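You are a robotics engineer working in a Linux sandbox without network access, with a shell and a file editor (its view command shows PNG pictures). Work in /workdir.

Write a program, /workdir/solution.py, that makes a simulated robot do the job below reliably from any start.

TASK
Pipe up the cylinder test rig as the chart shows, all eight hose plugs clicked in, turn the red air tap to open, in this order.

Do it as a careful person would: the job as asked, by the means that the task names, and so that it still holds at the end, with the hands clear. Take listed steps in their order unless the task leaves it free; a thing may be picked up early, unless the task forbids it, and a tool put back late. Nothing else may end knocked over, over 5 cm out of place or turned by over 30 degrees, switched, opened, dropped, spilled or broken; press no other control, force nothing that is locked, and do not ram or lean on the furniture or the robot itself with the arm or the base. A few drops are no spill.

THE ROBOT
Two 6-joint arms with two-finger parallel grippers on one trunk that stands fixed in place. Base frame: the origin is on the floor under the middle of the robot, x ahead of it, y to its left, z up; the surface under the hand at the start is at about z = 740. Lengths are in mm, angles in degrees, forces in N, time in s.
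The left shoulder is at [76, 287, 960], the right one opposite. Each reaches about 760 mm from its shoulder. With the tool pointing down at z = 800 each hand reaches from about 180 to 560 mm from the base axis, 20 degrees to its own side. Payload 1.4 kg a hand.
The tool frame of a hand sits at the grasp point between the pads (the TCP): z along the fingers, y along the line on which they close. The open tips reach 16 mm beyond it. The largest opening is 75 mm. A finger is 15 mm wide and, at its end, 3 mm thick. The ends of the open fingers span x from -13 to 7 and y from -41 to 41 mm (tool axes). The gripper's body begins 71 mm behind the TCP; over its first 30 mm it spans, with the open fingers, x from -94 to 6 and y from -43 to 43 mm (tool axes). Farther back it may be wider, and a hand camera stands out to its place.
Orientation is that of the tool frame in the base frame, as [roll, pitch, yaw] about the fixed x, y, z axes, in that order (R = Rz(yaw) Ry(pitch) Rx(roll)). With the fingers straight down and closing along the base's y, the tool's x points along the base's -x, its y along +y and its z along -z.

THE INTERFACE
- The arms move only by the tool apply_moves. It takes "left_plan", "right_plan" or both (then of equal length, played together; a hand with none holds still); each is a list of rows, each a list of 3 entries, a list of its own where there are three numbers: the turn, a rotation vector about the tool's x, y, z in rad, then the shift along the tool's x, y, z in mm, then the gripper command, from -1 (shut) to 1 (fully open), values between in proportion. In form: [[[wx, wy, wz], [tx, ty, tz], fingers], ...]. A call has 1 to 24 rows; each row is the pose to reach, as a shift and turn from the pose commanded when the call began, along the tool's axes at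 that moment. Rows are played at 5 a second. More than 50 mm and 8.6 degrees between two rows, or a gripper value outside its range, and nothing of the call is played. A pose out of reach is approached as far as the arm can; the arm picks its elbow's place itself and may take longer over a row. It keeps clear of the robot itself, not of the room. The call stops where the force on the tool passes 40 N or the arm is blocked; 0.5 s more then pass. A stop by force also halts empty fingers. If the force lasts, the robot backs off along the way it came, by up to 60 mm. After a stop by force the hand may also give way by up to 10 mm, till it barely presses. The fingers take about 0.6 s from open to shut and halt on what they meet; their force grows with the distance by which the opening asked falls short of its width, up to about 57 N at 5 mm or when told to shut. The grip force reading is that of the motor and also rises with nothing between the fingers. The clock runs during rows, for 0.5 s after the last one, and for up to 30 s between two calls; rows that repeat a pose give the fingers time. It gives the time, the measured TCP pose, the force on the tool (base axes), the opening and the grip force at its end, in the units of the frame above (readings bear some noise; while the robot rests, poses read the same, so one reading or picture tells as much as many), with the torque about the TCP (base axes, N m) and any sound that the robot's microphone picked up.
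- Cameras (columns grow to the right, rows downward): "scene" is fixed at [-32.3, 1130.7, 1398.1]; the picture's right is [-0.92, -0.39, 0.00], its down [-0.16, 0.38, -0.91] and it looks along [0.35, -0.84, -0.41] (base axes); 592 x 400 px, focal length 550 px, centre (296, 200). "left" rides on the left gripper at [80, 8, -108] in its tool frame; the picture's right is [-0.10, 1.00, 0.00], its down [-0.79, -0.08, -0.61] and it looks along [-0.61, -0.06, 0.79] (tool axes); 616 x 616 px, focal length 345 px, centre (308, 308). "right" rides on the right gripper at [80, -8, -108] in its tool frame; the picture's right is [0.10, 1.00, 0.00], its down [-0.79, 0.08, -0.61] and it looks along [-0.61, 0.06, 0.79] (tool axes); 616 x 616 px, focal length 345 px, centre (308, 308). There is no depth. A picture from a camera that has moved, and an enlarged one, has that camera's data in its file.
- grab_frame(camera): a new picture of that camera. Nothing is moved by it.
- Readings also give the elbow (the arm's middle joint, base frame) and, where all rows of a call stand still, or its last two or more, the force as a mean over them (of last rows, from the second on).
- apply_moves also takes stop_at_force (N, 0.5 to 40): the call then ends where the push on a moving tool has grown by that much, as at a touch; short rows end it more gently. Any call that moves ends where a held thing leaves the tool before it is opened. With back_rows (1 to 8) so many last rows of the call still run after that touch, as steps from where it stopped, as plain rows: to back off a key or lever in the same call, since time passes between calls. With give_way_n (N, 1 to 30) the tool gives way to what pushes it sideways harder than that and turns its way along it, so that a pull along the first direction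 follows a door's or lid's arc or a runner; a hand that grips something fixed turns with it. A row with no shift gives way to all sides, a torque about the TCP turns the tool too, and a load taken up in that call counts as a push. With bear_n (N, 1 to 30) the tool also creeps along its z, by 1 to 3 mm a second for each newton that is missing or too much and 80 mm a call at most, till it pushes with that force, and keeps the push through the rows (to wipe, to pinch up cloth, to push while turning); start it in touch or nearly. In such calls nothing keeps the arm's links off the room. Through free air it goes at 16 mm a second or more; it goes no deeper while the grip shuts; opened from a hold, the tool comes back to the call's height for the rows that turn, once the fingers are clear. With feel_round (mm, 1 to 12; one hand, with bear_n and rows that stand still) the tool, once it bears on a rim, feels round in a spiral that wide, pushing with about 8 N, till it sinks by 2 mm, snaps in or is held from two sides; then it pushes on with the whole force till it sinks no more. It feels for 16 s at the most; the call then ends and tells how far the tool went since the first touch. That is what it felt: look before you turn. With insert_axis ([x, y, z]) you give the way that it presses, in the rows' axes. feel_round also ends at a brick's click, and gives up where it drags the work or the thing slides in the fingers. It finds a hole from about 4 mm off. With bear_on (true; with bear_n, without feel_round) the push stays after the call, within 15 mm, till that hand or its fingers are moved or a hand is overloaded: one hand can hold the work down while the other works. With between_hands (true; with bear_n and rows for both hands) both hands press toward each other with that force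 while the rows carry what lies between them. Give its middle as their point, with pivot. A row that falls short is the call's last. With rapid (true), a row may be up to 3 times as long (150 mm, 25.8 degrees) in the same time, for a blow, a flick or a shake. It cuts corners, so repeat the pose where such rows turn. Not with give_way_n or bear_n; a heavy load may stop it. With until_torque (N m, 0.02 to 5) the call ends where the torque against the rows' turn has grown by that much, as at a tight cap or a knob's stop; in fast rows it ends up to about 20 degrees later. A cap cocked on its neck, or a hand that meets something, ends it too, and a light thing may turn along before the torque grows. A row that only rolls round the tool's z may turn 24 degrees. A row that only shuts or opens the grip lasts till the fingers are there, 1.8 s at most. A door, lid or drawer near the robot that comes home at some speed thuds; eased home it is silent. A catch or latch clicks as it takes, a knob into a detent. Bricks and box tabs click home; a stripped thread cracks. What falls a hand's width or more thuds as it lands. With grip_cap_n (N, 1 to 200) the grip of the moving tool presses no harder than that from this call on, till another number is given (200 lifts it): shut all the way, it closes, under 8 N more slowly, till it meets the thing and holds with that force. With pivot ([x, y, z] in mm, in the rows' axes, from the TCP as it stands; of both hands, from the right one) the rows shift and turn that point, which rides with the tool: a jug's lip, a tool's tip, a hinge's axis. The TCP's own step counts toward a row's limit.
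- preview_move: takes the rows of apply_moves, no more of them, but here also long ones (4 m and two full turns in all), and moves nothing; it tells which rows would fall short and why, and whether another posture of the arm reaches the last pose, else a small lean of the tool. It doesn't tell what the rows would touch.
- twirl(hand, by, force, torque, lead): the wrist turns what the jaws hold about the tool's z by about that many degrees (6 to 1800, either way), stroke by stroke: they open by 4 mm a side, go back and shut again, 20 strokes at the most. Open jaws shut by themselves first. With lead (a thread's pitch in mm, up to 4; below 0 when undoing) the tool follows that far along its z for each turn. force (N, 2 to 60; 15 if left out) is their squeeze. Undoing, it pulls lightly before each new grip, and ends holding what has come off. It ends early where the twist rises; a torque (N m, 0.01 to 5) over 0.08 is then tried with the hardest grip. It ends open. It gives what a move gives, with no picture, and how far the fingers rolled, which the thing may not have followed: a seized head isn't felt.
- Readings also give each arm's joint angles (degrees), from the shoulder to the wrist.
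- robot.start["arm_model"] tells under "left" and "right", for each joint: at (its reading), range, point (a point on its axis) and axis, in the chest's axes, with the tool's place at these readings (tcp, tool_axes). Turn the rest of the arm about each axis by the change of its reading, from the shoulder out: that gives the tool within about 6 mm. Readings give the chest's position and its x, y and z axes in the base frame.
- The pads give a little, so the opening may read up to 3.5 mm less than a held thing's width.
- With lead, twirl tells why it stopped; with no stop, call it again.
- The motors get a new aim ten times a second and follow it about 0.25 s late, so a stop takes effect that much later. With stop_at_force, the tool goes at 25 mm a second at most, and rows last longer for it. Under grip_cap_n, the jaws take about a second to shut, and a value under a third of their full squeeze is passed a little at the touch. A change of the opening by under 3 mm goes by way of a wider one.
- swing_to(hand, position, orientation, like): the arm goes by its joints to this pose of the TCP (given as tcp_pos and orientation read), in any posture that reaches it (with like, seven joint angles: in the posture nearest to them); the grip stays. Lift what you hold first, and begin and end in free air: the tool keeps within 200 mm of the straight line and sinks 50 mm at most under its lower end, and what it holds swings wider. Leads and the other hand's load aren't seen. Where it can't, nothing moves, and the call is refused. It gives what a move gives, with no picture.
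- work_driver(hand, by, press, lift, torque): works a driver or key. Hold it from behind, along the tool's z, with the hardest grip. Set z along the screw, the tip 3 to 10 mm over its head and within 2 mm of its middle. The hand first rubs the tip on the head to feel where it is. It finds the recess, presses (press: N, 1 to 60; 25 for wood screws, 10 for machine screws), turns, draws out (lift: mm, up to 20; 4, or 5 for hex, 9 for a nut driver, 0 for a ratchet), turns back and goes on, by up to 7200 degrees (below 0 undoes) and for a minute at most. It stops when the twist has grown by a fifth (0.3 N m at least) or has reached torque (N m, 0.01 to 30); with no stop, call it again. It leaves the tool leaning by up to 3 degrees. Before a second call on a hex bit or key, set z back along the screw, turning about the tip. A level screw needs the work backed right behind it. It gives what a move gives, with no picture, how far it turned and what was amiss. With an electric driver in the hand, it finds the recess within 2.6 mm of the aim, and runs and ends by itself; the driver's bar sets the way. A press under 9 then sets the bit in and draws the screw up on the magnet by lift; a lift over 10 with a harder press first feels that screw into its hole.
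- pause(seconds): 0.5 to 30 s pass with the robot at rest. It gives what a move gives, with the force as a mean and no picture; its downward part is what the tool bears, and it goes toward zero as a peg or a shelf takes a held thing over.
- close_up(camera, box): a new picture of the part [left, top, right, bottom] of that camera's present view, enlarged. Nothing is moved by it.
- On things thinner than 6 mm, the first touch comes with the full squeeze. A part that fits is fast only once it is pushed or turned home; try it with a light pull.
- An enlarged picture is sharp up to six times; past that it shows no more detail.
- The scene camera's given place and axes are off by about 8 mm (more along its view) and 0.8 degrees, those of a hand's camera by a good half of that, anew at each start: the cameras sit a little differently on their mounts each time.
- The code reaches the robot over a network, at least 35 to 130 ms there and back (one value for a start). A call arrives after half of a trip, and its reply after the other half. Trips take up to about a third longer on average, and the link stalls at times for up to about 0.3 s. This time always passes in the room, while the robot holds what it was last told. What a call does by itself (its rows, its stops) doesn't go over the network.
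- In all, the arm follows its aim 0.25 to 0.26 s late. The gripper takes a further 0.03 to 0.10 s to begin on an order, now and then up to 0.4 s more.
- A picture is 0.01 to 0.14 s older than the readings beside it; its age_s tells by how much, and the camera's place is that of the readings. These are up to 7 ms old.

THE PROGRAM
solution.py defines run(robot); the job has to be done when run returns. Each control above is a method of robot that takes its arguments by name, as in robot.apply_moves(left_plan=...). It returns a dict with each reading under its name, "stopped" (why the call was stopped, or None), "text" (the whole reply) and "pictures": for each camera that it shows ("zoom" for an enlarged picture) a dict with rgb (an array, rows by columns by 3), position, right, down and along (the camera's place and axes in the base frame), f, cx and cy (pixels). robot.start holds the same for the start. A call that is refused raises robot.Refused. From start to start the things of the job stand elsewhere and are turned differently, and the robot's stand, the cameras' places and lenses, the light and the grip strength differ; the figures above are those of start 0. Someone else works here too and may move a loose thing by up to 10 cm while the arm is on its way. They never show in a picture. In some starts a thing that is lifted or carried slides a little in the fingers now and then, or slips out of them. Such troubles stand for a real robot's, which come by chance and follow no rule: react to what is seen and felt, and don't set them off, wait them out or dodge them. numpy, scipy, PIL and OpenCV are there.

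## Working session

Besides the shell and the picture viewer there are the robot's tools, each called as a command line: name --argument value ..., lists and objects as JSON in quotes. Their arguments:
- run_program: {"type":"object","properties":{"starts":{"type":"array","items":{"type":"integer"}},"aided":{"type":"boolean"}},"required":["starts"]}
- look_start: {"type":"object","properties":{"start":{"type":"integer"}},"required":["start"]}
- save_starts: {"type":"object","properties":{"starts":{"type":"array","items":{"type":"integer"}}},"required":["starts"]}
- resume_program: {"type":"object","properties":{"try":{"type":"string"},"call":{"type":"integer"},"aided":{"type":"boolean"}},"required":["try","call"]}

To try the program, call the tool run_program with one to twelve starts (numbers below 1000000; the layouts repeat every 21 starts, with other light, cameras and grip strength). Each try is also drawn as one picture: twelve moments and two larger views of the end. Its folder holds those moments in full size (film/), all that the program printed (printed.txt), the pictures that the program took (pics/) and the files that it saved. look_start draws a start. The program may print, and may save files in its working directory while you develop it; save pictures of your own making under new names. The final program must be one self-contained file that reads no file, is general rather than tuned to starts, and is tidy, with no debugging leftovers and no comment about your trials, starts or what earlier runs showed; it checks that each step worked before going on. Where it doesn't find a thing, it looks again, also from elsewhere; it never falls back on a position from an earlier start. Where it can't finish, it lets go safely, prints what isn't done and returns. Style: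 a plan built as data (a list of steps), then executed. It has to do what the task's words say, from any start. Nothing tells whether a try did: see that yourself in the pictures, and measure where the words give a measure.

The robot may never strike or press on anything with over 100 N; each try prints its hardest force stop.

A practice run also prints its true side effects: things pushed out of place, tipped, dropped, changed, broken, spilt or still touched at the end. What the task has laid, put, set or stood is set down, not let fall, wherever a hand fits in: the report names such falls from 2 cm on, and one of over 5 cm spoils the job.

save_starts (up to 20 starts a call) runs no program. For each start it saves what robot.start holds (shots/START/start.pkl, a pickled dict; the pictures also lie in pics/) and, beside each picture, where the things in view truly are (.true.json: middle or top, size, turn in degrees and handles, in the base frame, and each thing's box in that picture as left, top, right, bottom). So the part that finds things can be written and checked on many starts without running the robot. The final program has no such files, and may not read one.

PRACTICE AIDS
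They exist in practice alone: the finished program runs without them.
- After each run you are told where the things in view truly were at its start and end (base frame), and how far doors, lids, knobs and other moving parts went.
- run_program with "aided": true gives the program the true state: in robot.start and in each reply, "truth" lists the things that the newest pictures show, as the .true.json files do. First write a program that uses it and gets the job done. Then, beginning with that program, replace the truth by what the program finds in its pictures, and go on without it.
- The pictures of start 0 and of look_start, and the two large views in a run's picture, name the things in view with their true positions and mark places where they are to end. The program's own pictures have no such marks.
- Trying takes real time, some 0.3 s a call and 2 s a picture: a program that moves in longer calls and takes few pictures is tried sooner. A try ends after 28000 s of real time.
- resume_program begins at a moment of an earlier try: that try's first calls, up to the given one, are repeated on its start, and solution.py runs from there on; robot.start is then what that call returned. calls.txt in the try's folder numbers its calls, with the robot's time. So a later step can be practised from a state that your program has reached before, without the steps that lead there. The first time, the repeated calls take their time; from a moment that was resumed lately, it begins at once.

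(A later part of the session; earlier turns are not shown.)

```bash
cd /workdir && cat src/g_job.py src/h_plan.py
```

```text
# ---------------------------------------------------------------- finding the hoses

class Lying(NamedTuple):
    """A hose on the table: its plugs, points along its tube, whether the other lies over it."""
    plugs: list
    marks: np.ndarray
    covered: bool

    def room(self, places):
        return cdist(places, self.marks).min(1, initial=np.inf)


def covered_colours(hand, view, plugs):
    """The colours of the hoses that lie under the other one in a view."""
    blue, yellow = trace_tubes(view, hand.sign, plugs).values()
    meeting = blue[cdist(blue, yellow).min(1, initial=np.inf) < 16]
    if not len(meeting):
        return set()
    middle = (meeting.min(0) + meeting.max(0)) / 2
    near = hand.zoom(view, middle, 70 + 1.3 * np.ptp(meeting, axis=0).max())
    return lower_tubes(near, hand.sign, plugs, near.f / near.depth(middle))


def survey(hand, colour):
    """How the hose of a colour and the other hose lie on the hand's side of the table."""
    def lying(name):
        return Lying([plug for plug in plugs if plug.colour == name][:2],
                     np.vstack([marks[name] for marks in traces]), name in covered)

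    views, plugs, covered = [], [], set()
    for aside, lean in itertools.product((270, 200, 320), (-5, 22)):
        aside += hand.sign * (RIG_MIDDLE[1] - hand.errors[10])
        travel(hand, *hand.pose(hand.stance(300, aside, 1000, lean)))
        hand.set_fingers(75)
        views.append(hand.look())
        found = plugs + [plug for plug in lying_plugs(views[-1]) if is_loose(views[-1], plug)]
        plugs = []
        for plug in sorted(found, key=lambda plug: -plug.score):
            nearest = 0 if plug.middle[0] < RIG_MIDDLE[0] else 145
            if (plug.score > 0.52 and beside_rig(plug.middle, hand.sign, nearest, 430)
                    and ROOM.hard_gap(np.r_[plug.middle, 0][None]) > 3
                    and all(np.linalg.norm(plug.middle - other.middle) > 13 for other in plugs)):
                plugs.append(plug)
        covered |= covered_colours(hand, views[-1], plugs)
        if lean > 0 and sum(plug.colour == colour for plug in plugs) > 1:
            break
    traces = [trace_tubes(view, hand.sign, plugs) for view in views]
    return tuple(map(lying, sorted(COLOURS, key=lambda name: name != colour)))


def other_leg(plug, plugs, along=80.0):
    """How far to the left of a plug, seen toward its hose, the hose's other leg runs."""
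    return sum(np.cross(plug.axis, other.at(along) - plug.middle)[2] for other in plugs)


def lies_open(plugs):
    """Whether both plugs of a hose are seen, with its legs side by side and not crossed."""
    if len(plugs) < 2 or plugs[0].axis @ plugs[1].axis < 0.6:
        return False
    gaps = [other_leg(plugs[0], plugs, along) for along in (0.0, 60.0)]
    return min(gaps) > 20 or max(gaps) < -20


def look_from(hand, target, yaw, lean, nearest):
    """A view of a target from one side, or None where the hand has no room for that."""
    for distance in nearest + np.arange(0, 100, 30):
        pose = viewpoint(hand, target, yaw, lean, distance, above=14)
        if ROOM.is_free(hand, *pose):
            travel(hand, *pose)
            return hand.look()
    return None


def pin_down(hand, priors, yaw):
    """Looks at the rig from several sides, and yields the loose plugs on which two looks agree.

    Each prior comes with the width to search; a later one is for where the first fits badly.
    """
    seen = []
    for turned, lean in ((-25, 35), (20, 40), (0, 15), (-55, 35), (50, 35), (-5, 55)):
        hand.set_fingers(AROUND_PLUG)
        view = look_from(hand, (seen + [priors[0][0]])[0].middle, yaw + turned, lean, 240)
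        if not view:
            continue
        for earlier in seen:
            again = loose_plugs(hand, view, earlier.loosened(1.5, 5), 100, least=0.53)
            if again:
                seen.remove(earlier)
                yield again[0]
                break
        else:
            for prior, size in priors:
                new = loose_plugs(hand, view, prior, size)
                if new and new[0].score > 0.6:
                    break
            seen = sorted(seen + new, key=lambda plug: -plug.score)[:3]


# ---------------------------------------------------------------- bringing a plug within reach

HANDY_SLANTS = (63, 67, 71)
EASY_SLANTS = (75, 85, 95, 105, 115, 125, 135, 60)
ANY_SLANTS = EASY_SLANTS + (-90, -105, -75, -120, -60, -45, 45, 30)


def handy_grips(hand, port, plugs, plug):
    """Ways to take one of the plugs on the table so that it can be plugged in."""
    ways = grips(hand, plug, [-UP], HANDY_SLANTS, port=port)
    return between_neighbours(hand, plug, ways, plugs)


def easy_grips(hand, plugs, plug):
    """Ways to take a plug from above so that it can be laid down with its tip to the robot."""
    ways = grips(hand, plug, [-UP], EASY_SLANTS, rises=(0, -4, -7))
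    return between_neighbours(hand, plug, ways, plugs)


def any_grips(hand, plugs, plug):
    """Ways to take a plug only to move it: first from above and clear of other plugs."""
    around = [heading(-hand.sign * yaw) for yaw in (45, 20, 70, 0, 90, -20, -45)]
    aslant = [unit(out * heading(yaw) - UP) for out in (0.35, 0.8, 2) for yaw in range(0, 360, 45)]
    from_above = partial(grips, hand, plug, [-UP], ANY_SLANTS, rises=(0, -4, -7))
    yield from between_neighbours(hand, plug, from_above(), plugs)
    yield from (grip._replace(opening=CLOSE_TO_PLUG) for grip in from_above())
    yield from grips(hand, plug, around, (50, 40, 60, 30, 75, 15))
    yield from grips(hand, plug, aslant, ANY_SLANTS, depths=(12.5,), rises=(0, -5, 5))


def crowding(hand, places, other):
    """How badly a hose over these places would lie: on the other hose, or off the open table."""
    x, aside = places[:, 0], hand.sign * (places[:, 1] - RIG_MIDDLE[1])
    edges = np.min([aside - 145, 420 - aside, x + 280, np.maximum(55 - x, aside - 225)], 0)
    near = np.maximum(30 - other.room(places), 0)
    return 15 * near.max() + 2 * (near ** 2).mean() + 3 * (np.maximum(35 - edges, 0) ** 2).mean()


def free_spots(hand, other, side, awkward):
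    """New places for the held plug on the table, the best first; awkward ones cost extra."""
    def handy(spot):
        return all(any(grips(hand, spot.changed(np.r_[x, 0, 0, 0, 0, 0], spot.doubt), [-UP],
                             HANDY_SLANTS[:1])) for x in (-12, 12))

    here, offers = hand.pose()[0], []
    along = np.arange(-20, 130, 15.0)
    gaps = np.outer((0, 0.5, 1), np.interp(along, (0, 125), (100, 50)))
    for x, y, yaw in itertools.product(range(-230, -20, 20), range(195, 400, 20),
                                       (0, -15, 15, -30, 30, -60, 60, -90, 90, -120, 120)):
        spot = Plug(hand.held.colour, [x, RIG_MIDDLE[1] + hand.sign * y, TABLE_Z + HEX_R],
                    heading(yaw), spread(3, 5))
        covers = spot.at(along) + side * gaps[..., None] * np.cross(UP, spot.axis)
        way = np.linalg.norm((spot.middle - here)[:2])
        cost = 0.5 * way + 2.5 * abs(yaw) + crowding(hand, covers.reshape(-1, 3), other)
        if way > 30:
            offers += [(cost, spot, handy)] * (abs(yaw) < 20) + [(cost + awkward, spot, bool)]
    return (spot for _, spot, suits in sorted(offers, key=lambda offer: offer[0]) if suits(spot))


def lay_down(hand, other, side, awkward=2000):
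    """Lays the held hose down on a free spot.

    Its free end is on the left (1) or right (-1) side. That lands first, and the held end is
    drawn away from it, so that the legs don't cross.
    """
    higher = np.clip(hand.pose()[0][2] - TABLE_Z - 110, 0, 100)
    for spot in free_spots(hand, other, side, awkward):
        across = side * np.cross(UP, spot.axis)
        for slope, raised in ((0, 0), (0.18, 1), (0.35, 4)):
            axis = unit(spot.axis + slope * UP)
            down, R = pose_for(hand.held, spot.middle + raised * UP, axis, -UP)
            way = [down + 20 * spot.axis + 30 * across + 90 * UP, down + 25 * across + 30 * UP]
            top = way[0] + higher * UP, R @ turn(-np.radians(0.25 * higher) * EY)
            if (ROOM.allows(hand, down, R, AROUND_PLUG, gap=-3)
                    and all(ROOM.allows(hand, place, R, AROUND_PLUG) for place in way)
                    and ROOM.allows(hand, *top, AROUND_PLUG)):
                travel(hand, *top, side)
                for place, step in zip(way + [down + 8 * UP, down], (20, 15, 10, 4)):
                    hand.move(place, R, step)
                return release(hand, -R[:, 2])
    raise Setback("there is no free spot for the hose")


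def shift_by_plug(hand, plug, ways, mine, other, whole=True, awkward=2000):
    """Moves a plug, or its whole hose, to a free spot; tells whether it could be gripped."""
    if not take(hand, plug, partial(ways, hand, mine.plugs + other.plugs)):
        return False
    lift(hand, 160 if whole else 60)
    side = np.sign(np.cross(plug.axis, mine.marks - plug.middle)[:, 2].sum())
    lay_down(hand, other, side, awkward)
    return True


def tube_grips(hand, mine, other):
    """Ways to take a hose by its tube, near the middle."""
    out = cdist(mine.marks, [plug.middle for plug in mine.plugs] or [RIG_MIDDLE]).min(1)
    for place in mine.marks[np.argsort(-out)][:len(out) // 4:6]:
        bit = mine.marks[np.linalg.norm(mine.marks - place, axis=1) < 12, :2]
        widths, axes = np.linalg.eigh(np.cov(bit.T, ddof=0))
        if len(bit) > 15 and widths[1] > 4 * widths[0] and other.room([place])[0] > 18:
            tube = Plug(None, [*bit.mean(0), TABLE_Z + HEX_R], np.r_[axes[:, 1], 0], None)
            yield from grips(hand, tube, [-UP], (90, -90, 75, -75, 105, -105), depths=(11.5,))


def shift_by_tube(hand, mine, other):
    """Lifts a hose by its tube and lays it out on the table; tells whether it was gripped."""
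    def cost(y):
        covers = itertools.product(range(-225, -60, 15), y + np.arange(-50, 51, 25), [TABLE_Z + 4])
        return crowding(hand, np.array(list(covers), float), other)

    grip = next(tube_grips(hand, mine, other), None)
    if not grip:
        return False
    take_tube(hand, grip)
    lift(hand, 200)
    lanes = RIG_MIDDLE[1] + hand.sign * np.array([280, 260, 300, 240, 320])
    y = min(lanes, key=cost)
    travel(hand, np.array([-190, y, TABLE_Z + 190]), attitude(-80 * hand.sign, 10))
    for x, height in ((-165, 110), (-70, 22)):
        hand.move(np.array([x, y, TABLE_Z + height]), step=15)
    release(hand, UP)
    return True


def sort_out(hand, hoses, wanted, count):
    """Shifts the first of two hoses, or else the other; an odd count tries its other plug first.

    The better plug is the wanted one or that with more room, but of crossed legs that whose
    hose points higher. The hose that isn't wanted yet only has to get out of the way.
    """
    def merit(plug):
        room = other.room([plug.middle])[0]
        return (plug is wanted and room > 15, room) if lies_open(mine.plugs) else plug.axis[2]

    def by_plug(ways):
        light = lies_open(mine.plugs) and not mine.covered and count < 2
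        return any(shift_by_plug(hand, plug, ways, mine, other, not (light and plug is wanted),
                                 2000 if wanted in mine.plugs else 100)
                   for plug in sorted(mine.plugs, key=merit, reverse=count % 2 == 0))

    for mine, other in (hoses, hoses[::-1]):
        if by_plug(easy_grips) or shift_by_tube(hand, mine, other) or by_plug(any_grips):
            return
    raise Setback("the hose lies out of reach")


def clear_rig(hand, colour, mine, other):
    """Takes a hose that lies loose on the rig back to the table; tells whether it has."""
    on_rig = Plug(colour, RIG_MIDDLE + [-40, 70 * hand.sign, 0], np.zeros(3),
                  spread([70, 70, 14], [60, 60, 30]))
    return any(shift_by_plug(hand, plug, any_grips, mine, other)
               for plug in pin_down(hand, [(on_rig, 330)], -40 * hand.sign))


def grips_above(hand, plug, facings):
    """Ways to take the tube above a standing plug, those clear of other tubes first."""
    def crowded(grip):
        fingers = placed(gripper_balls(hand.sign, AROUND_PLUG), grip.p, grip.R)
        return -min(ball_gap(fingers, np.array(tubes)), 8)

    tubes = [(*SOCKETS[port], z, 4) for port in ROOM.seated for z in range(830, 890, 10)]
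    stem = Plug(plug.colour, plug.middle, unit(plug.axis + UP), plug.doubt)
    return sorted(grips(hand, stem, facings, (63, 75, 50), depths=(7,), rises=(45, 58, 32)),
                  key=crowded)


def bend_open(hand, place, outward):
    """Holds a hose's free end at a place for a while, pointing outward; it keeps part of that."""
    p, R = hand.pose()
    facing = R @ frame(hand.held.axis, UP)[:, 1]
    for slope in (1.4, 1.0, 0.6, 0.3):
        pose = pose_for(hand.held, place, unit(UP - slope * outward), facing)
        if ROOM.allows(hand, *pose, ON_PLUG) and hand.line(*pose):
            hand.move(*pose, step=20)
            hand.robot.pause(seconds=10)
            return hand.move(p, R, step=20)


def stand_aside(hand, plug, fixed, spot, facings):
    """Stands the free end of a hose that is fixed in a socket on an open spot of the plate.

    Where the fingers don't get round the plug, they take the tube above it.
    """
    if hand.missed or not take(hand, plug, partial(any_grips, hand, [])):
        ways = grips_above(hand, plug, facings)
        if not ways:
            hand.missed = []
            raise Setback(f"the free {plug.colour} plug can't be gripped")
        take_tube(hand, ways[0])
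        hand.hold(ways[0].held)
        lift(hand, 30)
    narrow = np.linalg.norm(plug.middle - socket(fixed) + 20 * UP) < 40
    outward = unit(np.r_[np.subtract(spot, SOCKETS[fixed]), 0])
    x, y = spot + 25 * narrow * outward[:2]
    carry_upright(hand, [(*plug.middle[:2], 850), (x, y, 850)])
    if narrow:
        bend_open(hand, [x, y, 855] + 70 * outward, outward)
    carry_upright(hand, [(x, y, PLATE_Z - PLUG_TIP + 3)])
    release(hand, 0.3 * UP - hand.pose()[1][:, 2])


# ---------------------------------------------------------------- the steps

def park(hand, attempt=0):
    goal = hand.stance(280, 380, 1020, 0)
    if hand.sightings:
        travel(hand, *hand.pose(goal))
    else:
        hand.follow(hand.sweep(goal))


def get_bearings(hand, attempt):
    """Finds the rig and learns the arm's errors from pictures of it."""
    if hand.fingertips:
        return
    hand.sightings = []
    hand.set_fingers(75)
    hand.follow(hand.sweep(hand.stance(300, (50, -30, 150)[attempt % 3], 1030, 15)))
    if not find_rig(hand):
        raise Setback("the rig isn't in view")
    views = []
    for yaw, lean, distance in ((20, 10, 330), (0, 45, 260), (60, 45, 260), (55, 15, 300),
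                                (20, -5, 340), (25, 50, 280), (40, 30, 320), (5, 30, 320)):
        p, R = viewpoint(hand, RIG_MIDDLE, -hand.sign * yaw, lean, distance)
        while ROOM.soft_gap(placed(gripper_balls(hand.sign, 75), p, R)) < 30:
            p = p + 10 * UP
        if len(hand.sightings) < 7 and ROOM.allows(hand, p, R, 75, gap=30):
            travel(hand, p, R)
            views.append(hand.look())
    if len(hand.sightings) < 4:
        raise Setback("the rig is seen too poorly")
    tips = find_fingertips([view.picture["rgb"] for view in views])
    if len(tips) < 2:
        raise Setback("the fingertips aren't in view")
    hand.fingertips = views[-1].picture, hand.opening / 2 + 1.75, tips
    hand.learn()


def fetch_hose(hand, attempt, hose):
    """Takes a hose by the plug that leaves its other end on the trailing side.

    A hose that lies over it is first moved away, and so is the hose itself where its legs
    cross or the plug is awkward to grip. Tells how the other hose lies.
    """
    for shifts in range(8):
        mine, other = survey(hand, hose.colour)
        if not mine.plugs and shift_by_tube(hand, mine, other):
            continue
        if len(mine.plugs) <= attempt % 2 and clear_rig(hand, hose.colour, mine, other):
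            continue
        if not mine.plugs:
            raise Setback(f"no {hose.colour} hose is to be found within reach")
        covered = mine.covered and other.plugs
        plug = max(mine.plugs, key=lambda plug: hose.trailing * other_leg(plug, mine.plugs))
        choices = partial(handy_grips, hand, hose.cylinder, mine.plugs + other.plugs)
        if (lies_open(mine.plugs) and not covered or shifts > 5) and take(hand, plug, choices):
            return other
        other_first = covered and (shifts % 2 or not other.covered)
        hoses = (other, mine) if other_first else (mine, other)
        sort_out(hand, hoses, plug, (attempt + shifts) // 2)
    raise Setback(f"the {hose.colour} hose can't be gripped for plugging in")


def way_down(hand, hose):
    """Looks how the held plug lies now, and gives the poses that bring it to the cylinder."""
    look_at_held(hand)
    port = hose.cylinder
    for yaw in APPROACHES[port] if socket_yaw(hand, hand.held, port) is not None else ():
        # The hanging end comes down a little way off, so that it doesn't land on the cylinder.
        aside = 25 * heading(yaw + 90 * hose.trailing)
        poses = [over_socket(hand.held, port, yaw, height, aside - back * heading(yaw))
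                 for height, back in ((85, 40), (85, 0), (10, 0))]
        if all(ROOM.allows(hand, *pose, ON_PLUG) for pose in poses):
            return poses
    raise Setback(f"the {hose.colour} plug has turned in the fingers")


def first_plug(hand, attempt, hose):
    """Takes a hose from the table and plugs one end into the cylinder, or else lays it back."""
    if hose.cylinder in ROOM.seated or hose.valve in ROOM.seated:
        return
    other = fetch_hose(hand, attempt, hose)
    try:
        lift(hand, 30)
        travel(hand, *way_down(hand, hose)[0], hose.trailing)
        _, high, low = way_down(hand, hose)
        hand.move(*high)
        hand.move(*low, step=15)
        plug_in(hand, hose.cylinder, hose)
    except Setback:
        if hand.has_plug():
            hand.relax()
            lift(hand, 100)
            lay_down(hand, other, hose.trailing)
        raise


def second_plug(hand, attempt, hose):
    """Takes the free end of a hose that stands on the rig and plugs it in, too."""
    fixed, port = sorted((hose.cylinder, hose.valve), key=lambda port: port not in ROOM.seated)
    if port in ROOM.seated:
        return
    if fixed not in ROOM.seated:
        raise Setback(f"the {hose.colour} hose isn't on the rig")
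    near = Plug(hose.colour, ROOM.hoses[hose][1], UP, spread([15, 15, 10], [14, 14, 2]))
    far = Plug(hose.colour, socket(fixed) - 12 * UP, UP, spread([55, 55, 16], [30, 30, 12]))
    plug = next(pin_down(hand, [(near, 130), (far, 280)][attempt % 3 // 2:], hose.look_yaw), None)
    if plug is None:
        raise Setback(f"the free {hose.colour} plug isn't to be seen")
    ROOM.hoses[hose] = seat(fixed), plug.middle
    # At a small slant the hose lies between the fingers' roots, and needs slack for that.
    has_slack = np.linalg.norm(socket(port) - socket(fixed)) < 130
    slants = (63, 60, 57, 54, 50, 45) if has_slack else (63, 60, 57)
    facings = [heading(yaw) for yaw in np.roll(hose.grip_yaws, -(attempt // 2))]
    choices = partial(grips, hand, facings=facings, slants=slants, depths=(12.5,),
                      rises=(0, 3, 5.5), port=port)
    if len(hand.missed) > 1 or not take(hand, plug, choices):
        stand_aside(hand, plug, fixed, hose.open_spot, facings)
        ROOM.hoses[hose] = seat(fixed), np.array([*hose.open_spot, PLATE_Z - PLUG_TIP])
        raise Setback(f"the free {hose.colour} plug had to be moved first")
    yaw = socket_yaw(hand, hand.held, port)
    if yaw is None:
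        raise Setback(f"socket {port} is out of reach")
    carry_upright(hand, [(*plug.middle[:2], 860), *(hose.detour if port == hose.valve else ()),
                         socket(port) + 64 * UP - 30 * heading(yaw)], yaw)
    hand.move(*over_socket(hand.held, port, yaw, 25), step=15)
    plug_in(hand, port, hose)


def check_plugs(hand, attempt):
    """Strikes off the sockets in which no plug is to be seen any more."""
    shares = {port: [] for port in ROOM.seated}
    for yaw, lean in ((10, 45), (35, 50), (60, 45), (25, 25)):
        view = look_from(hand, RIG_MIDDLE + 30 * UP, -hand.sign * yaw, lean, 320)
        for port in shares if view else ():
            uv = view.pixels(socket(port) + np.outer((1, 4, 9, 14, 19), UP))
            if view.shows(uv).all():
                shares[port].append(sample(colour_maps(view.rgb, 1.0)["warm"], uv[None]).mean())
    ROOM.seated = [port for port in shares if not shares[port] or np.median(shares[port]) > 0.45]


def tap_angle(hand, yaw):
    """How far the red handle is turned, in degrees, from the box that best fits a picture."""
    travel(hand, *viewpoint(hand, TAP_HANDLE, yaw, 30, 230, above=14))
    view = hand.zoom(hand.look(), TAP_HANDLE, 90)
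    r, g, b = np.moveaxis(blur(view.rgb, 1.5), 2, 0)
    red = (r > 1.7 * g + 10) & (r > 1.5 * b + 10)
    corners = np.array(list(itertools.product((-26, 20), (-4, 4), (-10, 10))), float)

    def overlap(angle):
        uv = view.pixels(TAP_HANDLE + corners @ turn(UP * np.radians(angle)).T)
        box = cv2.fillConvexPoly(np.zeros(red.shape, np.uint8), cv2.convexHull(uv.astype(int)), 1)
        return (red & (box > 0)).sum() / (red | (box > 0)).sum()

    angle = max(range(-110, 21), key=overlap)
    if overlap(angle) < 0.5:
        raise Setback("the tap's handle isn't in view")
    return angle


def open_tap(hand, attempt):
    """Turns the tap: first held by the handle's ends, then by its sides."""
    def at_tap(yaw, back=0):
        R = attitude(yaw, 53)
        return TAP_HANDLE + 2 * UP - R @ [-2, 0, 8 + back], R

    if len(ROOM.seated) < len(SOCKETS):
        raise Setback("the tap stays shut, since a plug is missing")
    for stroke in range(5):
        hand.set_fingers(66)
        angle = tap_angle(hand, (75, 55, 90)[attempt % 3])
        if angle < TAP_OPEN + 3 + stroke // 2:
            return
        first, last = (90 + min(angle, 0), 22) if angle > -45 else (90, 70)
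        while first > 78 and hand.joints(*at_tap(first, 55), hand.home, margin=5) is None:
            first -= 3
        travel(hand, *at_tap(first, 55))
        hand.move(*at_tap(first, 25), step=15)
        hand.settle(*at_tap(first, 25), within=2)
        hand.move(*at_tap(first), step=8)
        hand.set_fingers(0)
        way = [hand.q]
        for yaw in np.linspace(first, last, 3 + int(abs(first - last) / 4))[1:]:
            way += hand.line(*at_tap(yaw), begin=way[-1]) or []
        hand.follow(way[1:], rest=2)
        hand.relax()
        hand.set_fingers(66)
        hand.move(*at_tap(last, 55), step=15)
    raise Setback("the tap doesn't stay open")
# ---------------------------------------------------------------- the plan

class Hose(NamedTuple):
    """A line of the chart, and how the hand goes about it."""
    colour: str
    cylinder: str
    valve: str
    trailing: int           # the free end hangs to the hand's left (1) or right (-1)
    open_spot: tuple        # where the free end stands clear on the rig's plate
    look_yaw: int           # the heading from which it is best seen there
    grip_yaws: tuple        # the headings from which it is taken, in order of choice
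    detour: tuple = ()      # corners that keep its hose off the fingers and earlier hoses


LEFT_BLUE = Hose("blue", "A", "2", -1, (-124, 212), -20, (-65, -50, -80, -35, -20, -5))
LEFT_YELLOW = Hose("yellow", "B", "1", 1, (-117, 177), 0, (38, 28, 15, 0, -15, -27),
                   ((-125, 225, 890), (-80, 285, 900)))
RIGHT_YELLOW = Hose("yellow", "D", "3", -1, (-98, 64), 75, (60, 68, 52, 75, 45, 90),
                    ((-90, -30, 860), (-30, 15, 870), (-10, 70, 865)))
RIGHT_BLUE = Hose("blue", "C", "4", -1, (-96, -15), 70, (60, 68, 52, 75, 45, 90),
                  ((-85, -100, 860), (-20, -55, 870), (-5, 10, 875)))

PLAN = [
    ("make room", "right", park),
    ("find the rig", "left", get_bearings),
    ("blue hose into A", "left", first_plug, LEFT_BLUE),
    ("blue hose into 2", "left", second_plug, LEFT_BLUE),
    ("yellow hose into B", "left", first_plug, LEFT_YELLOW),
    ("yellow hose into 1", "left", second_plug, LEFT_YELLOW),
    ("make room", "left", park),
    ("find the rig", "right", get_bearings),
    ("yellow hose into D", "right", first_plug, RIGHT_YELLOW),
    ("yellow hose into 3", "right", second_plug, RIGHT_YELLOW),
    ("blue hose into C", "right", first_plug, RIGHT_BLUE),
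    ("blue hose into 4", "right", second_plug, RIGHT_BLUE),
    ("check the plugs", "right", check_plugs),
    ("open the air tap", "right", open_tap),
    ("take the hand clear", "right", park),
]
ATTEMPTS, ROUNDS = 6, 2


def carry_out(hand, name, action, details):
    """Tries a step till it has worked; tells whether it has."""
    for attempt in range(ATTEMPTS):
        try:
            action(hand, attempt, *details)
            return True
        except (Setback, hand.robot.Refused, np.linalg.LinAlgError) as setback:
            print(f"{name}: {setback}")
            let_go(hand)
    return False


def run(robot):
    """Goes through the plan, and once more if a step fails: steps that are done do nothing."""
    hands = {side: Hand(robot, side) for side in ("left", "right")}
    for _ in range(ROUNDS):
        for number, (name, side, action, *details) in enumerate(PLAN):
            if not carry_out(hands[side], name, action, details):
                if hands[side].fingertips:
                    carry_out(hands[side], "check the plugs", check_plugs, ())
                carry_out(hands[side], "take the hand clear", park, ())
                break
        else:
            print("The rig is piped up and the tap is open.")
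            return
    print("Not done:", "; ".join(step[0] for step in PLAN[number:]))
```

```bash
cd /workdir && cat src/e_room.py src/f_grip.py; cat runs/056_start125/log.txt | head -120
```

```text
# ---------------------------------------------------------------- keeping clear

def arch(one, other):
    """Balls around a hose whose plugs stand upright with their middles at two places."""
    a, b, t = one + PLUG_REAR * UP, other + PLUG_REAR * UP, np.linspace(0, 1, 15)[:, None]
    height = 1.86 * np.sqrt(max(HOSE_LENGTH ** 2 - (b - a) @ (b - a), 0))
    line = a + (b - a) * t * t * (3 - 2 * t) + height * t * (1 - t) * UP
    return np.c_[line, 6 + 16 * np.sin(np.pi * t)]


class Room:
    """What a hand keeps clear of: hard things, and the hoses that stand on the rig."""

    # Table, the rig's plate, tap, the tray and its parts, the neighbouring table.
    BOXES = np.r_[RIG.blocks, [[-280, -900, 600, 400, 900, TABLE_Z],
                               [-190, -34, 700, 25, 263, PLATE_Z], [-26, -26, 780, 26, 26, 809],
                               [-225, -490, 700, 45, -305, 755], [-200, -470, 700, 30, -335, 795],
                               [-400, 525, 600, 400, 900, 800]]]

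    def __init__(self):
        self.seated, self.hoses = [], {}

    def hard_gap(self, balls):
        plugs = [np.r_[socket(port) - [8, 8, 0], socket(port) + [8, 8, 33]] for port in self.seated]
        chart = np.maximum((balls[:, :3] - [50, 0, TABLE_Z]) @ [-0.82, 0, 0.57],
                           np.abs(balls[:, 1] - 117) - 220)
        return min(box_gap(balls, np.vstack([self.BOXES] + plugs)), (chart - balls[:, 3]).min())

    def soft_gap(self, balls):
        hoses = [arch(*ends) for ends in self.hoses.values()]
        return ball_gap(balls, np.vstack([[0, 0, 0, 0]] + hoses))

    def allows(self, hand, p, R, opening, gap=2.0):
        """Whether the gripper fits in at a pose and the arm reaches it."""
        return (self.hard_gap(placed(gripper_balls(hand.sign, opening), p, R)) > gap
                and hand.joints(p, R, hand.home, margin=2) is not None)

    def is_free(self, hand, p, R):
        """Whether the arm reaches a pose and the gripper is well clear of everything there."""
        return (self.soft_gap(placed(gripper_balls(hand.sign, hand.opening), p, R)) > 22
                and self.allows(hand, p, R, hand.opening, gap=20))

    def shortfall(self, hand, way, trailing):
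        """By how much a way passes nearer to things than it should."""
        if min(map(hand.body_gap, way[1:])) < min(hand.body_gap(way[0]), 0):
            return np.inf
        shape, poses = gripper_balls(hand.sign, hand.opening), [hand.pose(q) for q in way]
        if hand.held:
            shape = np.r_[shape, np.c_[hand.held.at(np.array([-20.0, -5, 10])), [7, 8, 8]]]
        gaps = []
        for p, R in poses:
            balls = placed(shape, p, R)
            if trailing:
                hanging = p + np.outer((20, 45, 75), -UP) + 52 * trailing * R[:, 1]
                hanging[:, 2] = np.maximum(hanging[:, 2], TABLE_Z + 40)
                balls = np.r_[balls, np.c_[hanging, [12] * 3]]
            gaps.append((self.hard_gap(balls), self.soft_gap(balls)))
        gaps, wanted = np.array(gaps), 20
        for end in (0, -1):
            away = np.array([[np.linalg.norm(p - poses[end][0])] for p, _ in poses])
            wanted = np.minimum(wanted, gaps[end] - 2 + 0.25 * away)
        return np.maximum(wanted - gaps, 0).max(0) @ [1, 0.25]


def ways(hand, goal):
    """Ways to the joint readings of a goal: straight, and over higher or nearer corners."""
    def exits(q):
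        p, R = hand.pose(q)
        shifts = (60 * UP, 130 * UP, 200 * UP, 60 * UP - 70 * EX, 150 * UP - 70 * EX)
        lines = [[]] + [hand.line(p + shift, R, begin=q) for shift in shifts]
        return [[q] + line for line in lines if line is not None]
    for out, into in itertools.product(exits(hand.q), exits(goal)):
        for corners in ([out[-1], into[-1]], [out[-1], hand.stance(300, 200, 1050, 20), into[-1]]):
            across = [q for a, b in zip(corners, corners[1:]) for q in hand.sweep(b, begin=a)]
            yield out + across + into[-2::-1]


def travel(hand, p, R, trailing=0):
    """Goes to a pose by a clear way; a hose's other end may hang on the trailing side."""
    goal = hand.joints(p, R, hand.home)
    if goal is None:
        raise Setback(f"the {hand.side} hand can't reach there")
    least, best = 15, None
    for way in sorted(ways(hand, goal), key=len):
        shortfall = ROOM.shortfall(hand, way, trailing)
        if shortfall < least - 0.5:
            least, best = shortfall, way
        if least < 0.5:
            break
    if best is None:
        raise Setback(f"the {hand.side} hand has no clear way")
    hand.slack = (hand.slack + hand.PLAY) / 2
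    hand.follow(best[1:])
    if not hand.held:
        hand.command = hand.q + hand.trend * hand.slack


ROOM = Room()
# ---------------------------------------------------------------- handling a plug

def heading(yaw):
    return np.array([np.cos(np.radians(yaw)), np.sin(np.radians(yaw)), 0])


def frame(axis, facing):
    side = unit(np.cross(axis, facing))
    return np.c_[axis, np.cross(side, axis), side]


def pose_for(held, middle, axis, facing):
    """The tool pose that gives a held plug a place and axis, the fingers facing one way."""
    R = frame(axis, facing) @ frame(held.axis, UP).T
    return middle - R @ held.middle, R


def over_socket(held, port, yaw, height, shift=0.0):
    """The tool pose with the held plug upright, its tip at a height over a socket."""
    return pose_for(held, socket(port) + (height - PLUG_TIP) * UP + shift, UP, heading(yaw))


def socket_yaw(hand, held, port):
    """The first heading from which the hand can put a held plug into a socket, if any."""
    return next((yaw for yaw in APPROACHES[port] if all(
        ROOM.allows(hand, *over_socket(held, port, yaw, height), AROUND_PLUG)
        for height in (-SEAT_DEPTH, 30))), None)


class Grip(NamedTuple):
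    """A way to take a plug."""
    held: Plug              # how the plug would lie in the fingers
    facing: np.ndarray      # the side of the plug toward which the fingers point
    p: np.ndarray           # the tool's place and axes at the grip
    R: np.ndarray
    way_in: np.ndarray      # from there to where the open fingers begin their approach
    opening: float = AROUND_PLUG


def fitting_grip(hand, plug, held, facing, gap=2.0):
    """That grip on a plug, if the fingers get there along their length or more from above."""
    p, R = pose_for(held, plug.middle, plug.axis, facing)
    if (ROOM.allows(hand, p, R, AROUND_PLUG, gap)
            and all(apart(p, R, *pose) > 15 for pose in hand.missed)):
        for back, up in ((45, 0), (27, 15), (20, 24)):
            way_in = up * UP - back * R[:, 2]
            if all(ROOM.allows(hand, p + part * way_in, R, AROUND_PLUG, gap) for part in (0.5, 1)):
                return Grip(held, facing, p, R, way_in)
    return None


def grips(hand, plug, facings, slants, depths=(11.5, 13, 14.5), rises=(0,), port=None):
    """The ways to take a plug; with a port, only those in which it can be plugged in there.

    The slant is the angle from the fingers' direction to the plug's tip, the depth how far
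    out along the fingers its axis lies, the rise how far behind its middle it is gripped.
    """
    facings = [facing for facing in facings if abs(facing @ plug.axis) < 0.8]
    for slant, rise, facing, depth in itertools.product(np.radians(slants), rises, facings, depths):
        axis = -np.array([np.sin(slant), 0, np.cos(slant)])
        held = Plug(plug.colour, [-2, 0, depth] - rise * axis, axis, spread([1.5, 0.4, 1.5], 2))
        grip = fitting_grip(hand, plug, held, facing)
        if grip and (port is None or socket_yaw(hand, held, port) is not None):
            yield grip


def between_neighbours(hand, plug, ways, plugs):
    """Those of the grips on a plug whose fingers, opened wide or little, miss the other plugs."""
    others = [np.c_[other.at(np.array([-22.0, -9, -3, 3, 13])), [3, 7.5, 7.5, 7.5, 6]]
              for other in plugs if np.linalg.norm(other.middle - plug.middle) > 10]
    others = np.vstack([[0, 0, 0, 0]] + others)
    for grip, opening in ((grip, opening) for grip in ways
                          for opening in (AROUND_PLUG, CLOSE_TO_PLUG)):
        if ball_gap(placed(gripper_balls(hand.sign, opening), grip.p, grip.R), others) > 1.5:
            yield grip._replace(opening=opening)


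def is_loose(view, plug):
    """Whether a plug in a view is another than those in the sockets."""
    ray = unit(plug.middle - view.t)
    return all(np.linalg.norm(np.cross(ray, seat(port) - view.t)) > 10 for port in ROOM.seated)


def loose_plugs(hand, view, prior, size, least=0.48):
    """The loose plugs that agree with a prior, in an enlarged part of the view."""
    near = hand.zoom(view, prior.middle, size)
    return [plug for plug in find_plugs(near, prior, near.depth(prior.middle))
            if plug.score > least and is_loose(view, plug)]


def lift(hand, height):
    """Raises the hand; far out, where the wrist can bend no more, it leans forward for that."""
    p, R = hand.pose()
    for lean in np.radians((0, 5, 10, 20, 30, 45)):
        way = hand.line(p + height * UP, turn(-lean * EY) @ R, step=12 + height / 10)
        if way:
            return hand.follow(way)
    raise Setback(f"the {hand.side} hand can't rise there")


def last_look(hand, plug):
    """Where a plug right before the fingers is now."""
    if RIG.hides(hand.camera()[1], plug.at(np.array([-14.0]))).any():
        return plug
    off, least = (3, 0.48) if plug.middle[2] > PLATE_Z + 10 else (7, 0.6)
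    prior = Plug(plug.colour, plug.middle, plug.axis, spread([off, off, 1.5], [7, 7, 3]))
    plugs = loose_plugs(hand, hand.look(), prior, 110, least)
    if not plugs:
        raise Setback(f"the {plug.colour} plug is no longer where it was seen")
    return min(plugs, key=lambda other: np.linalg.norm(other.middle - plug.middle))


def take(hand, plug, choices):
    """Grips a plug in the first way that choices gives for it and lifts it, if there is one."""
    planned = next(choices(plug), None)
    if not planned:
        return False
    hand.set_fingers(planned.opening)
    travel(hand, planned.p + planned.way_in, planned.R)
    plug = last_look(hand, plug)
    grip = fitting_grip(hand, plug, planned.held, planned.facing, gap=0)
    if not grip:
        grip = next(choices(plug), None)
        if not grip:
            return False
        hand.set_fingers(grip.opening)
        travel(hand, grip.p + grip.way_in, grip.R)
    hand.move(grip.p + grip.way_in / 2, grip.R, step=15)
    hand.settle(grip.p + grip.way_in / 2, grip.R, within=2)
    hand.move(grip.p, grip.R, step=7)
    hand.settle(grip.p, grip.R, within=1.2, tries=2)
    p, R = hand.pose()
    if (grip.p - p) @ R[:, 2] < 4:
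        hand.set_fingers(0)
    if abs(hand.opening - ON_PLUG) > 2.5:
        hand.missed.append((grip.p, grip.R))
        raise Setback(f"the fingers don't get round the {plug.colour} plug")
    found = plug.carried(-R.T @ p, R.T)
    hand.hold(Plug(plug.colour, found.middle * [1, 0, 1], unit(found.axis * [1, 0, 1]),
                   grip.held.doubt))
    lift(hand, 30)
    return True


def take_tube(hand, grip):
    """Shuts the fingers on a hose's tube."""
    hand.set_fingers(AROUND_PLUG)
    travel(hand, grip.p + grip.way_in, grip.R)
    hand.move(grip.p, grip.R, step=10)
    hand.settle(grip.p - 3 * UP, grip.R, tries=2)
    hand.set_fingers(0)
    if hand.opening < 1.5:
        hand.missed.append((grip.p, grip.R))
        raise Setback("the fingers don't get round the tube")


def carry_upright(hand, places, yaw=None):
    """Carries the held plug upright through places, turning the hand to a heading on the way."""
    facing = hand.pose()[1] @ frame(hand.held.axis, UP)[:, 1]
    final = facing if yaw is None else heading(yaw)
    for part, place in zip(np.linspace(0, 1, len(places)), places):
        hand.move(*pose_for(hand.held, np.array(place), UP, (1 - part) * facing + part * final),
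                  step=20)


def look_at_held(hand):
    """Measures how the held plug lies in the fingers, where it may have slid or turned."""
    held = hand.held
    view = hand.look()
    p, R = hand.pose()
    near = hand.zoom(view, p + R @ held.middle, 85)
    near.R, near.t = hand.camera_on_tool()
    plugs = []
    for shift, degrees in ((6, 22), (1.2, 3)):
        prior = Plug(held.colour, held.middle * [1, 0, 1], held.axis,
                     spread([shift, 0.8, shift], [degrees, 1.5, degrees]))
        if all(plug.score < 0.75 for plug in plugs):
            plugs += find_plugs(near, prior, near.depth(held.middle), gripped=True)
    if all(plug.score < 0.55 for plug in plugs):
        raise Setback(f"the {held.colour} plug doesn't sit well in the fingers")
    hand.held = max(plugs, key=lambda plug: plug.score)


def tip_depth(hand):
    """How far the held plug's tip is below the sockets' rims."""
    p, R = hand.pose()
    return SOCKET_Z - (p + R @ hand.held.at(PLUG_TIP))[2]


def press_in(hand, port):
    """Lowers the held plug and, if it finds the hole, presses it home.

    Tells whether it has clicked and then holds against a light pull.
    """
    tip, (p, R), above = hand.held.at(PLUG_TIP), hand.pose(), hand.q
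    begin, lead, clicks = tip_depth(hand), hand.lead(), hand.clicks

    def push(depth, force):
        q = hand.joints(p + (begin - depth) * UP, R, margin=0)
        if q is None:
            raise Setback(f"socket {port} is out of reach")
        play = np.clip(3 * (q - above), -hand.slack, hand.slack)
        return q + lead + play + hand.spring(tip, -force * UP)

    def ease(depth, force):
        command = push(depth, force)
        hand.play([(hand.command + command) / 2, command])

    hand.play([push(-1, 0), push(1, 0), push(3, 0), push(4, 2), push(4, 4), push(4, 4)])
    in_hole = tip_depth(hand) > 2.5
    for force in np.arange(7, 27, 2.4):
        if in_hole and hand.clicks == clicks:
            ease(min(tip_depth(hand) + 1, SEAT_DEPTH + 1), force)
    if in_hole:
        ease(SEAT_DEPTH, 0)
        ease(min(tip_depth(hand) - 2, SEAT_DEPTH - 3), -5)
    holds = hand.clicks > clicks and tip_depth(hand) > SEAT_DEPTH - 5
    ease(SEAT_DEPTH if holds else tip_depth(hand) if in_hole else -6, 0)
    hand.trend = np.zeros(6)
    return holds


def plug_in(hand, port, hose):
    """Clicks the held plug, which is above a socket, into it and lets it go."""
    for ahead, aside in ((0, 0), (2.5, 0), (-2.5, 0), (0, 2.5), (0, -2.5), (5, 0), (-5, 0)):
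        look_at_held(hand)
        yaw = socket_yaw(hand, hand.held, port)
        if yaw is None:
            raise Setback(f"the {hand.held.colour} plug has turned in the fingers")
        shift = ahead * heading(yaw) + aside * heading(yaw + 90)
        hand.move(*over_socket(hand.held, port, yaw, 12, shift), step=12)
        hand.move(*over_socket(hand.held, port, yaw, 4, shift), step=5)
        hand.settle(*over_socket(hand.held, port, yaw, 4, shift), tries=6)
        if press_in(hand, port):
            ROOM.seated.append(port)
            ends = [seat(end) for end in (hose.cylinder, hose.valve) if end in ROOM.seated]
            free_end = socket(port) + 54 * heading(yaw + 84 * hose.trailing) - 19 * UP
            ROOM.hoses[hose] = (ends + [free_end])[:2]
            return release(hand, -heading(yaw) + 0.5 * UP)
        # A plug that is cocked in the hole only comes free once it is upright.
        look_at_held(hand)
        for height in (-tip_depth(hand), 25):
            hand.move(*over_socket(hand.held, port, yaw, height), step=8)
    raise Setback(f"the {hand.held.colour} plug doesn't click into {port}")


def release(hand, away):
    """Opens the fingers and draws them off the plug."""
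    hand.held = None
    hand.set_fingers(AROUND_PLUG)
    p, R = hand.pose()
    for distance in (30, 70):
        way = hand.line(p + distance * unit(away), R, step=15)
        if way:
            hand.follow(way, rest=0)


def let_go(hand):
    """Frees the fingers. A plug that they still hold is first taken back the way it came."""
    try:
        hand.relax()
        if hand.has_plug():
            here = np.abs(np.array(hand.trail) - hand.q).max(1).argmin()
            hand.follow(hand.trail[here::-1])
    except Setback as setback:
        print(f"putting the plug back: {setback}")
    try:
        gap = ROOM.hard_gap(placed(gripper_balls(hand.sign, 0), *hand.pose()))
        if hand.grip == -1 or hand.sightings and gap < 15:
            release(hand, 0.3 * UP - hand.pose()[1][:, 2])
    except Setback as setback:
        print(f"letting go: {setback}")
STEP find the rig right #1 t457
  travel #5 t466 [-168.   118.3  999.2][ 0. 45. -0.] F[-2. -4. -2.] op74.9 cpu0.2
  travel #8 t471 [-125.1   27.2  989.7][60. 45.  0.] F[5. 4. 1.] op74.9 cpu0.3
  travel #11 t476 [-188.3   63.4  865.8][25. 50. -0.] F[-3. -2.  1.] op74.9 cpu0.4
  travel #14 t481 [-160.3   43.8  974.2][40. 30. -0.] F[-2. -2. -0.] op74.9 cpu0.3
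  travel #17 t485 [-184.4  107.3  981. ][ 5. 30. -0.] F[-3. -4. -2.] op74.9 cpu0.2
STEP yellow hose into D right #19 t486
STEP yellow hose into 3 right #19 t486
  travel #21 t492 [-174.3   -7.7  876.7][50. 36. -0.] F[-1.  0.  2.] op27.3 cpu0.2
   loose #24 ['[-116.4   90.7  772. ] az-84 t17 s0.59 d[ 6.6  6.7 -3. ] Ty149t16']
   loose #25 ['[-120.3   85.1  776.9] az-93 t21 s0.64 d[2.7 1.1 1.9] Ty149t16', '[-38.5 130.1 814.7] az-133 t60 s0.52 d[36.5 -9.9  8.7] Ty131t0']
  travel #26 t497 [-121.2   -1.7  855.4][95. 40.  0.] F[-3.  0. -1.] op27.3 cpu0.2
   loose #29 ['[-123.3   82.6  777.4] az-58 t22 s0.61 d[-0.3 -1.4  2.4] Ty149t16']
 no grip
 no grip
 tube grip [-121.4   67.6  826.5] [60.  68.4  9.7]
  travel #30 t503 [-138.6   31.3  842.2][60. 69. 10.] F[0. 0. 3.] op27.3 cpu0.4
 tube taken #34 t508 [-121.    68.3  823.1][60. 68. 10.] F[ 1. -0.  2.] op4.5 [38.1  0.  27.4] a63.0 b-0.0
   moved #36 t511 [-126.9   73.2  893.5][59. 62.  0.] F[-1. -1. -3.] op4.5 [-123.   79.  842.]
   moved #37 t512 [-81.6  47.4 896.7][59. 63.  0.] F[-1.  0. -1.] op4.5 [-79.  57. 845.]
  carried #37 t512 [-81.6  47.4 896.7][59. 63.  0.] F[-1.  0. -1.] op4.5
   moved #38 t516 [-48.4  34.2 884.2][ 59.  76. -54.] F[ 0. -1.  0.] op4.9 [ -9.  24. 851.]
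   moved #40 t530 [-81.3  45.5 895.1][60. 63. -1.] F[-6. -2. -1.] op4.5 [-79.  54. 844.]
   moved #41 t532 [-77.7  47.2 830. ][60. 63.  0.] F[-0. -0.  2.] op4.5 [-76.  57. 780.]
  carried #41 t532 [-77.7  47.2 830. ][60. 63.  0.] F[-0. -0.  2.] op4.5
 released #44 t536 [-102.4    1.5  876.7][59. 64. -0.] F[ 3.  2. -1.] op26.6
 stood aside #44 t536 [-102.4    1.5  876.7][59. 64. -0.] F[ 3.  2. -1.] op26.6
PRINT yellow hose into 3: the free yellow plug had to be moved first
 let_go at #44 t536 [-102.4    1.5  876.7][59. 64. -0.] F[ 3.  2. -1.] op26.6 grip -0.28 missed []
  travel #46 t539 [-170.6  -12.2  875.2][50. 35.  0.] F[ 3.  0. -3.] op26.6 cpu0.3
   loose #49 ['[-119.8   93.6  770.5] az-72 t17 s0.55 d[ 3.2  5.6 -1.5] Ty151t18']
   loose #50 ['[-125.7   81.1  783.8] az-109 t36 s0.60 d[-2.7 -6.9 11.8] Ty151t18', '[-78.8 228.7 791.4] az117 t32 s0.56 d[-78.8   3.7 -14.6] Ty25t1', '[-166.6   61.2  808.6] az17 t4 s0.48 d[-16.6 -28.8   2.6] Ty147t1']
  travel #51 t544 [-127.3   -6.3  862.8][95. 40. -0.] F[-3. -1. -1.] op26.6 cpu0.2
   loose #54 []
   loose #55 []
   loose #56 []
   loose #57 ['[-123.3   85.3  772.7] az-46 t18 s0.70 d[-0.3 -2.7  0.7] Ty151t18']
  travel #58 t549 [-151.2    5.8  927.4][75. 15.  0.] F[-6. -6. -2.] op26.6 cpu0.2
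   loose #61 ['[-124.6   87.4  772.9] az-37 t16 s0.60 d[-1.6 -0.6  0.9] Ty151t18']
 no grip
 no grip
 tube grip [-118.6   75.7  822.6] [90.  67.9  6.4]
  travel #62 t556 [-116.4   34.1  838.9][90. 68.  6.] F[-3.  0.  1.] op26.6 cpu0.3
 tube taken #66 t561 [-118.4   75.6  819. ][90. 68.  6.] F[0. 0. 1.] op4.5 [38.1  0.  27.4] a63.0 b-0.0
   moved #68 t563 [-123.5   78.2  893.2][89. 63.  0.] F[-0.  0. -2.] op4.5 [-123.   85.  844.]
   moved #69 t565 [-76.   46.  898.3][89. 63. -0.] F[-5.  0. -1.] op4.5 [-77.  55. 849.]
  carried #69 t565 [-76.   46.  898.3][89. 63. -0.] F[-5.  0. -1.] op4.5
   moved #70 t568 [-50.4  33.6 886.6][ 89.  56. -51.] F[-1. -2.  3.] op4.5 [-14.  24. 854.]
   moved #72 t583 [-73.3  44.5 893.5][90. 62. -1.] F[1. 0. 0.] op4.5 [-73.  54. 845.]
   moved #73 t584 [-74.3  46.2 831.8][89. 63. -0.] F[-0.  1.  2.] op4.5 [-74.  56. 783.]
  carried #73 t584 [-74.3  46.2 831.8][89. 63. -0.] F[-0.  1.  2.] op4.5
 released #76 t588 [-72.5  -7.2 880. ][89. 63. -1.] F[-3.  0. -2.] op27.6
 stood aside #76 t588 [-72.5  -7.2 880. ][89. 63. -1.] F[-3.  0. -2.] op27.6
PRINT yellow hose into 3: the free yellow plug had to be moved first
 let_go at #76 t588 [-72.5  -7.2 880. ][89. 63. -1.] F[-3.  0. -2.] op27.6 grip -0.28 missed []
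  travel #78 t593 [-204.6   34.2  863.5][50. 35.  0.] F[1. 1. 0.] op27.6 cpu0.3
   loose #81 ['[-110.9   96.9  773.4] az-129 t35 s0.62 d[12.1  6.9  1.4] Ty150t19']
  travel #82 t598 [-109.   -16.5  867.1][95. 40. -0.] F[-4. -0. -0.] op27.6 cpu0.3
   loose #85 []
   loose #86 ['[-126.6  112.1  763.4] az-46 t26 s0.55 d[-3.6 22.1 -8.6] Ty150t19', '[-80.1 159.8 811.6] az26 t15 s0.50 d[-5.1 19.8  5.6] Ty131t0']
  travel #87 t604 [-148.2   -0.4  951.2][75. 15.  0.] F[-4. -3. -3.] op27.6 cpu0.2
   loose #90 []
   loose #91 []
   loose #92 []
   loose #93 ['[-124.2   88.6  774.4] az-43 t17 s0.63 d[-1.2 -1.4  2.4] Ty150t19']
  travel #94 t609 [-221.7   60.2  875.1][20. 35.  0.] F[ 3.  3. -0.] op27.6 cpu0.2
   loose #97 []
   loose #98 []
   loose #99 []
   loose #100 ['[-141.1   88.1  784.8] az-64 t32 s0.53 d[  8.9  -1.9 -21.2] Ty147t1']
  travel #101 t616 [-176.5  -33.5  833.8][69. 55.  0.] F[3. 2. 0.] op27.6 cpu0.2
   loose #104 []
   loose #105 []
   loose #106 []
   loose #107 ['[-110.   109.9  783.2] az-113 t75 s0.55 d[13.  19.9 11.2] Ty150t19', '[-126.8   72.4  772.2] az19 t11 s0.51 d[ -3.8 -17.6   0.2] Ty150t19', '[-189.4  208.9  817.9] az-18 t75 s0.49 d[-39.4 118.9  11.9] Ty147t1']
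PRINT yellow hose into 3: the free yellow plug isn't to be seen
 let_go at #107 t617 [-176.5  -33.3  833.8][69. 55.  0.] F[ 2.  1. -1.] op27.6 grip -0.28 missed []
  travel #109 t622 [-170.6  -10.6  877.3][50. 35. -0.] F[ 2.  1. -2.] op27.6 cpu0.3
   loose #112 ['[-118.7   95.   772.4] az-32 t14 s0.50 d[4.3 5.  0.4] Ty150t19']
   loose #113 ['[-124.8   83.5  782.8] az-108 t36 s0.62 d[-1.8 -6.5 10.8] Ty150t19']
  travel #114 t628 [-126.7   -4.   860.3][95. 40. -0.] F[-4. -1. -0.] op27.6 cpu0.2
   loose #117 ['[-122.    85.6  775.7] az-63 t26 s0.59 d[ 1.  -4.4  3.7] Ty150t19']
 no grip
  travel #119 t638 [-125.4   62.2  832.3][ 0.  4. 23.] F[-4. -2. -0.] op27.6 cpu1.3
PRINT yellow hose into 3: the fingers don't get round the yellow plug
 let_go at #124 t644 [-123.8   79.2  791.4][ 0.  4. 23.] F[-4. -3.  0.] op0.0 grip -1.0 missed [array([-123.9,   79.4,  790.2])]
 released #128 t649 [-129.6   56.9  856.1][-1.  4. 23.] F[-1.  1. -1.] op26.9
END 128 648.6
```

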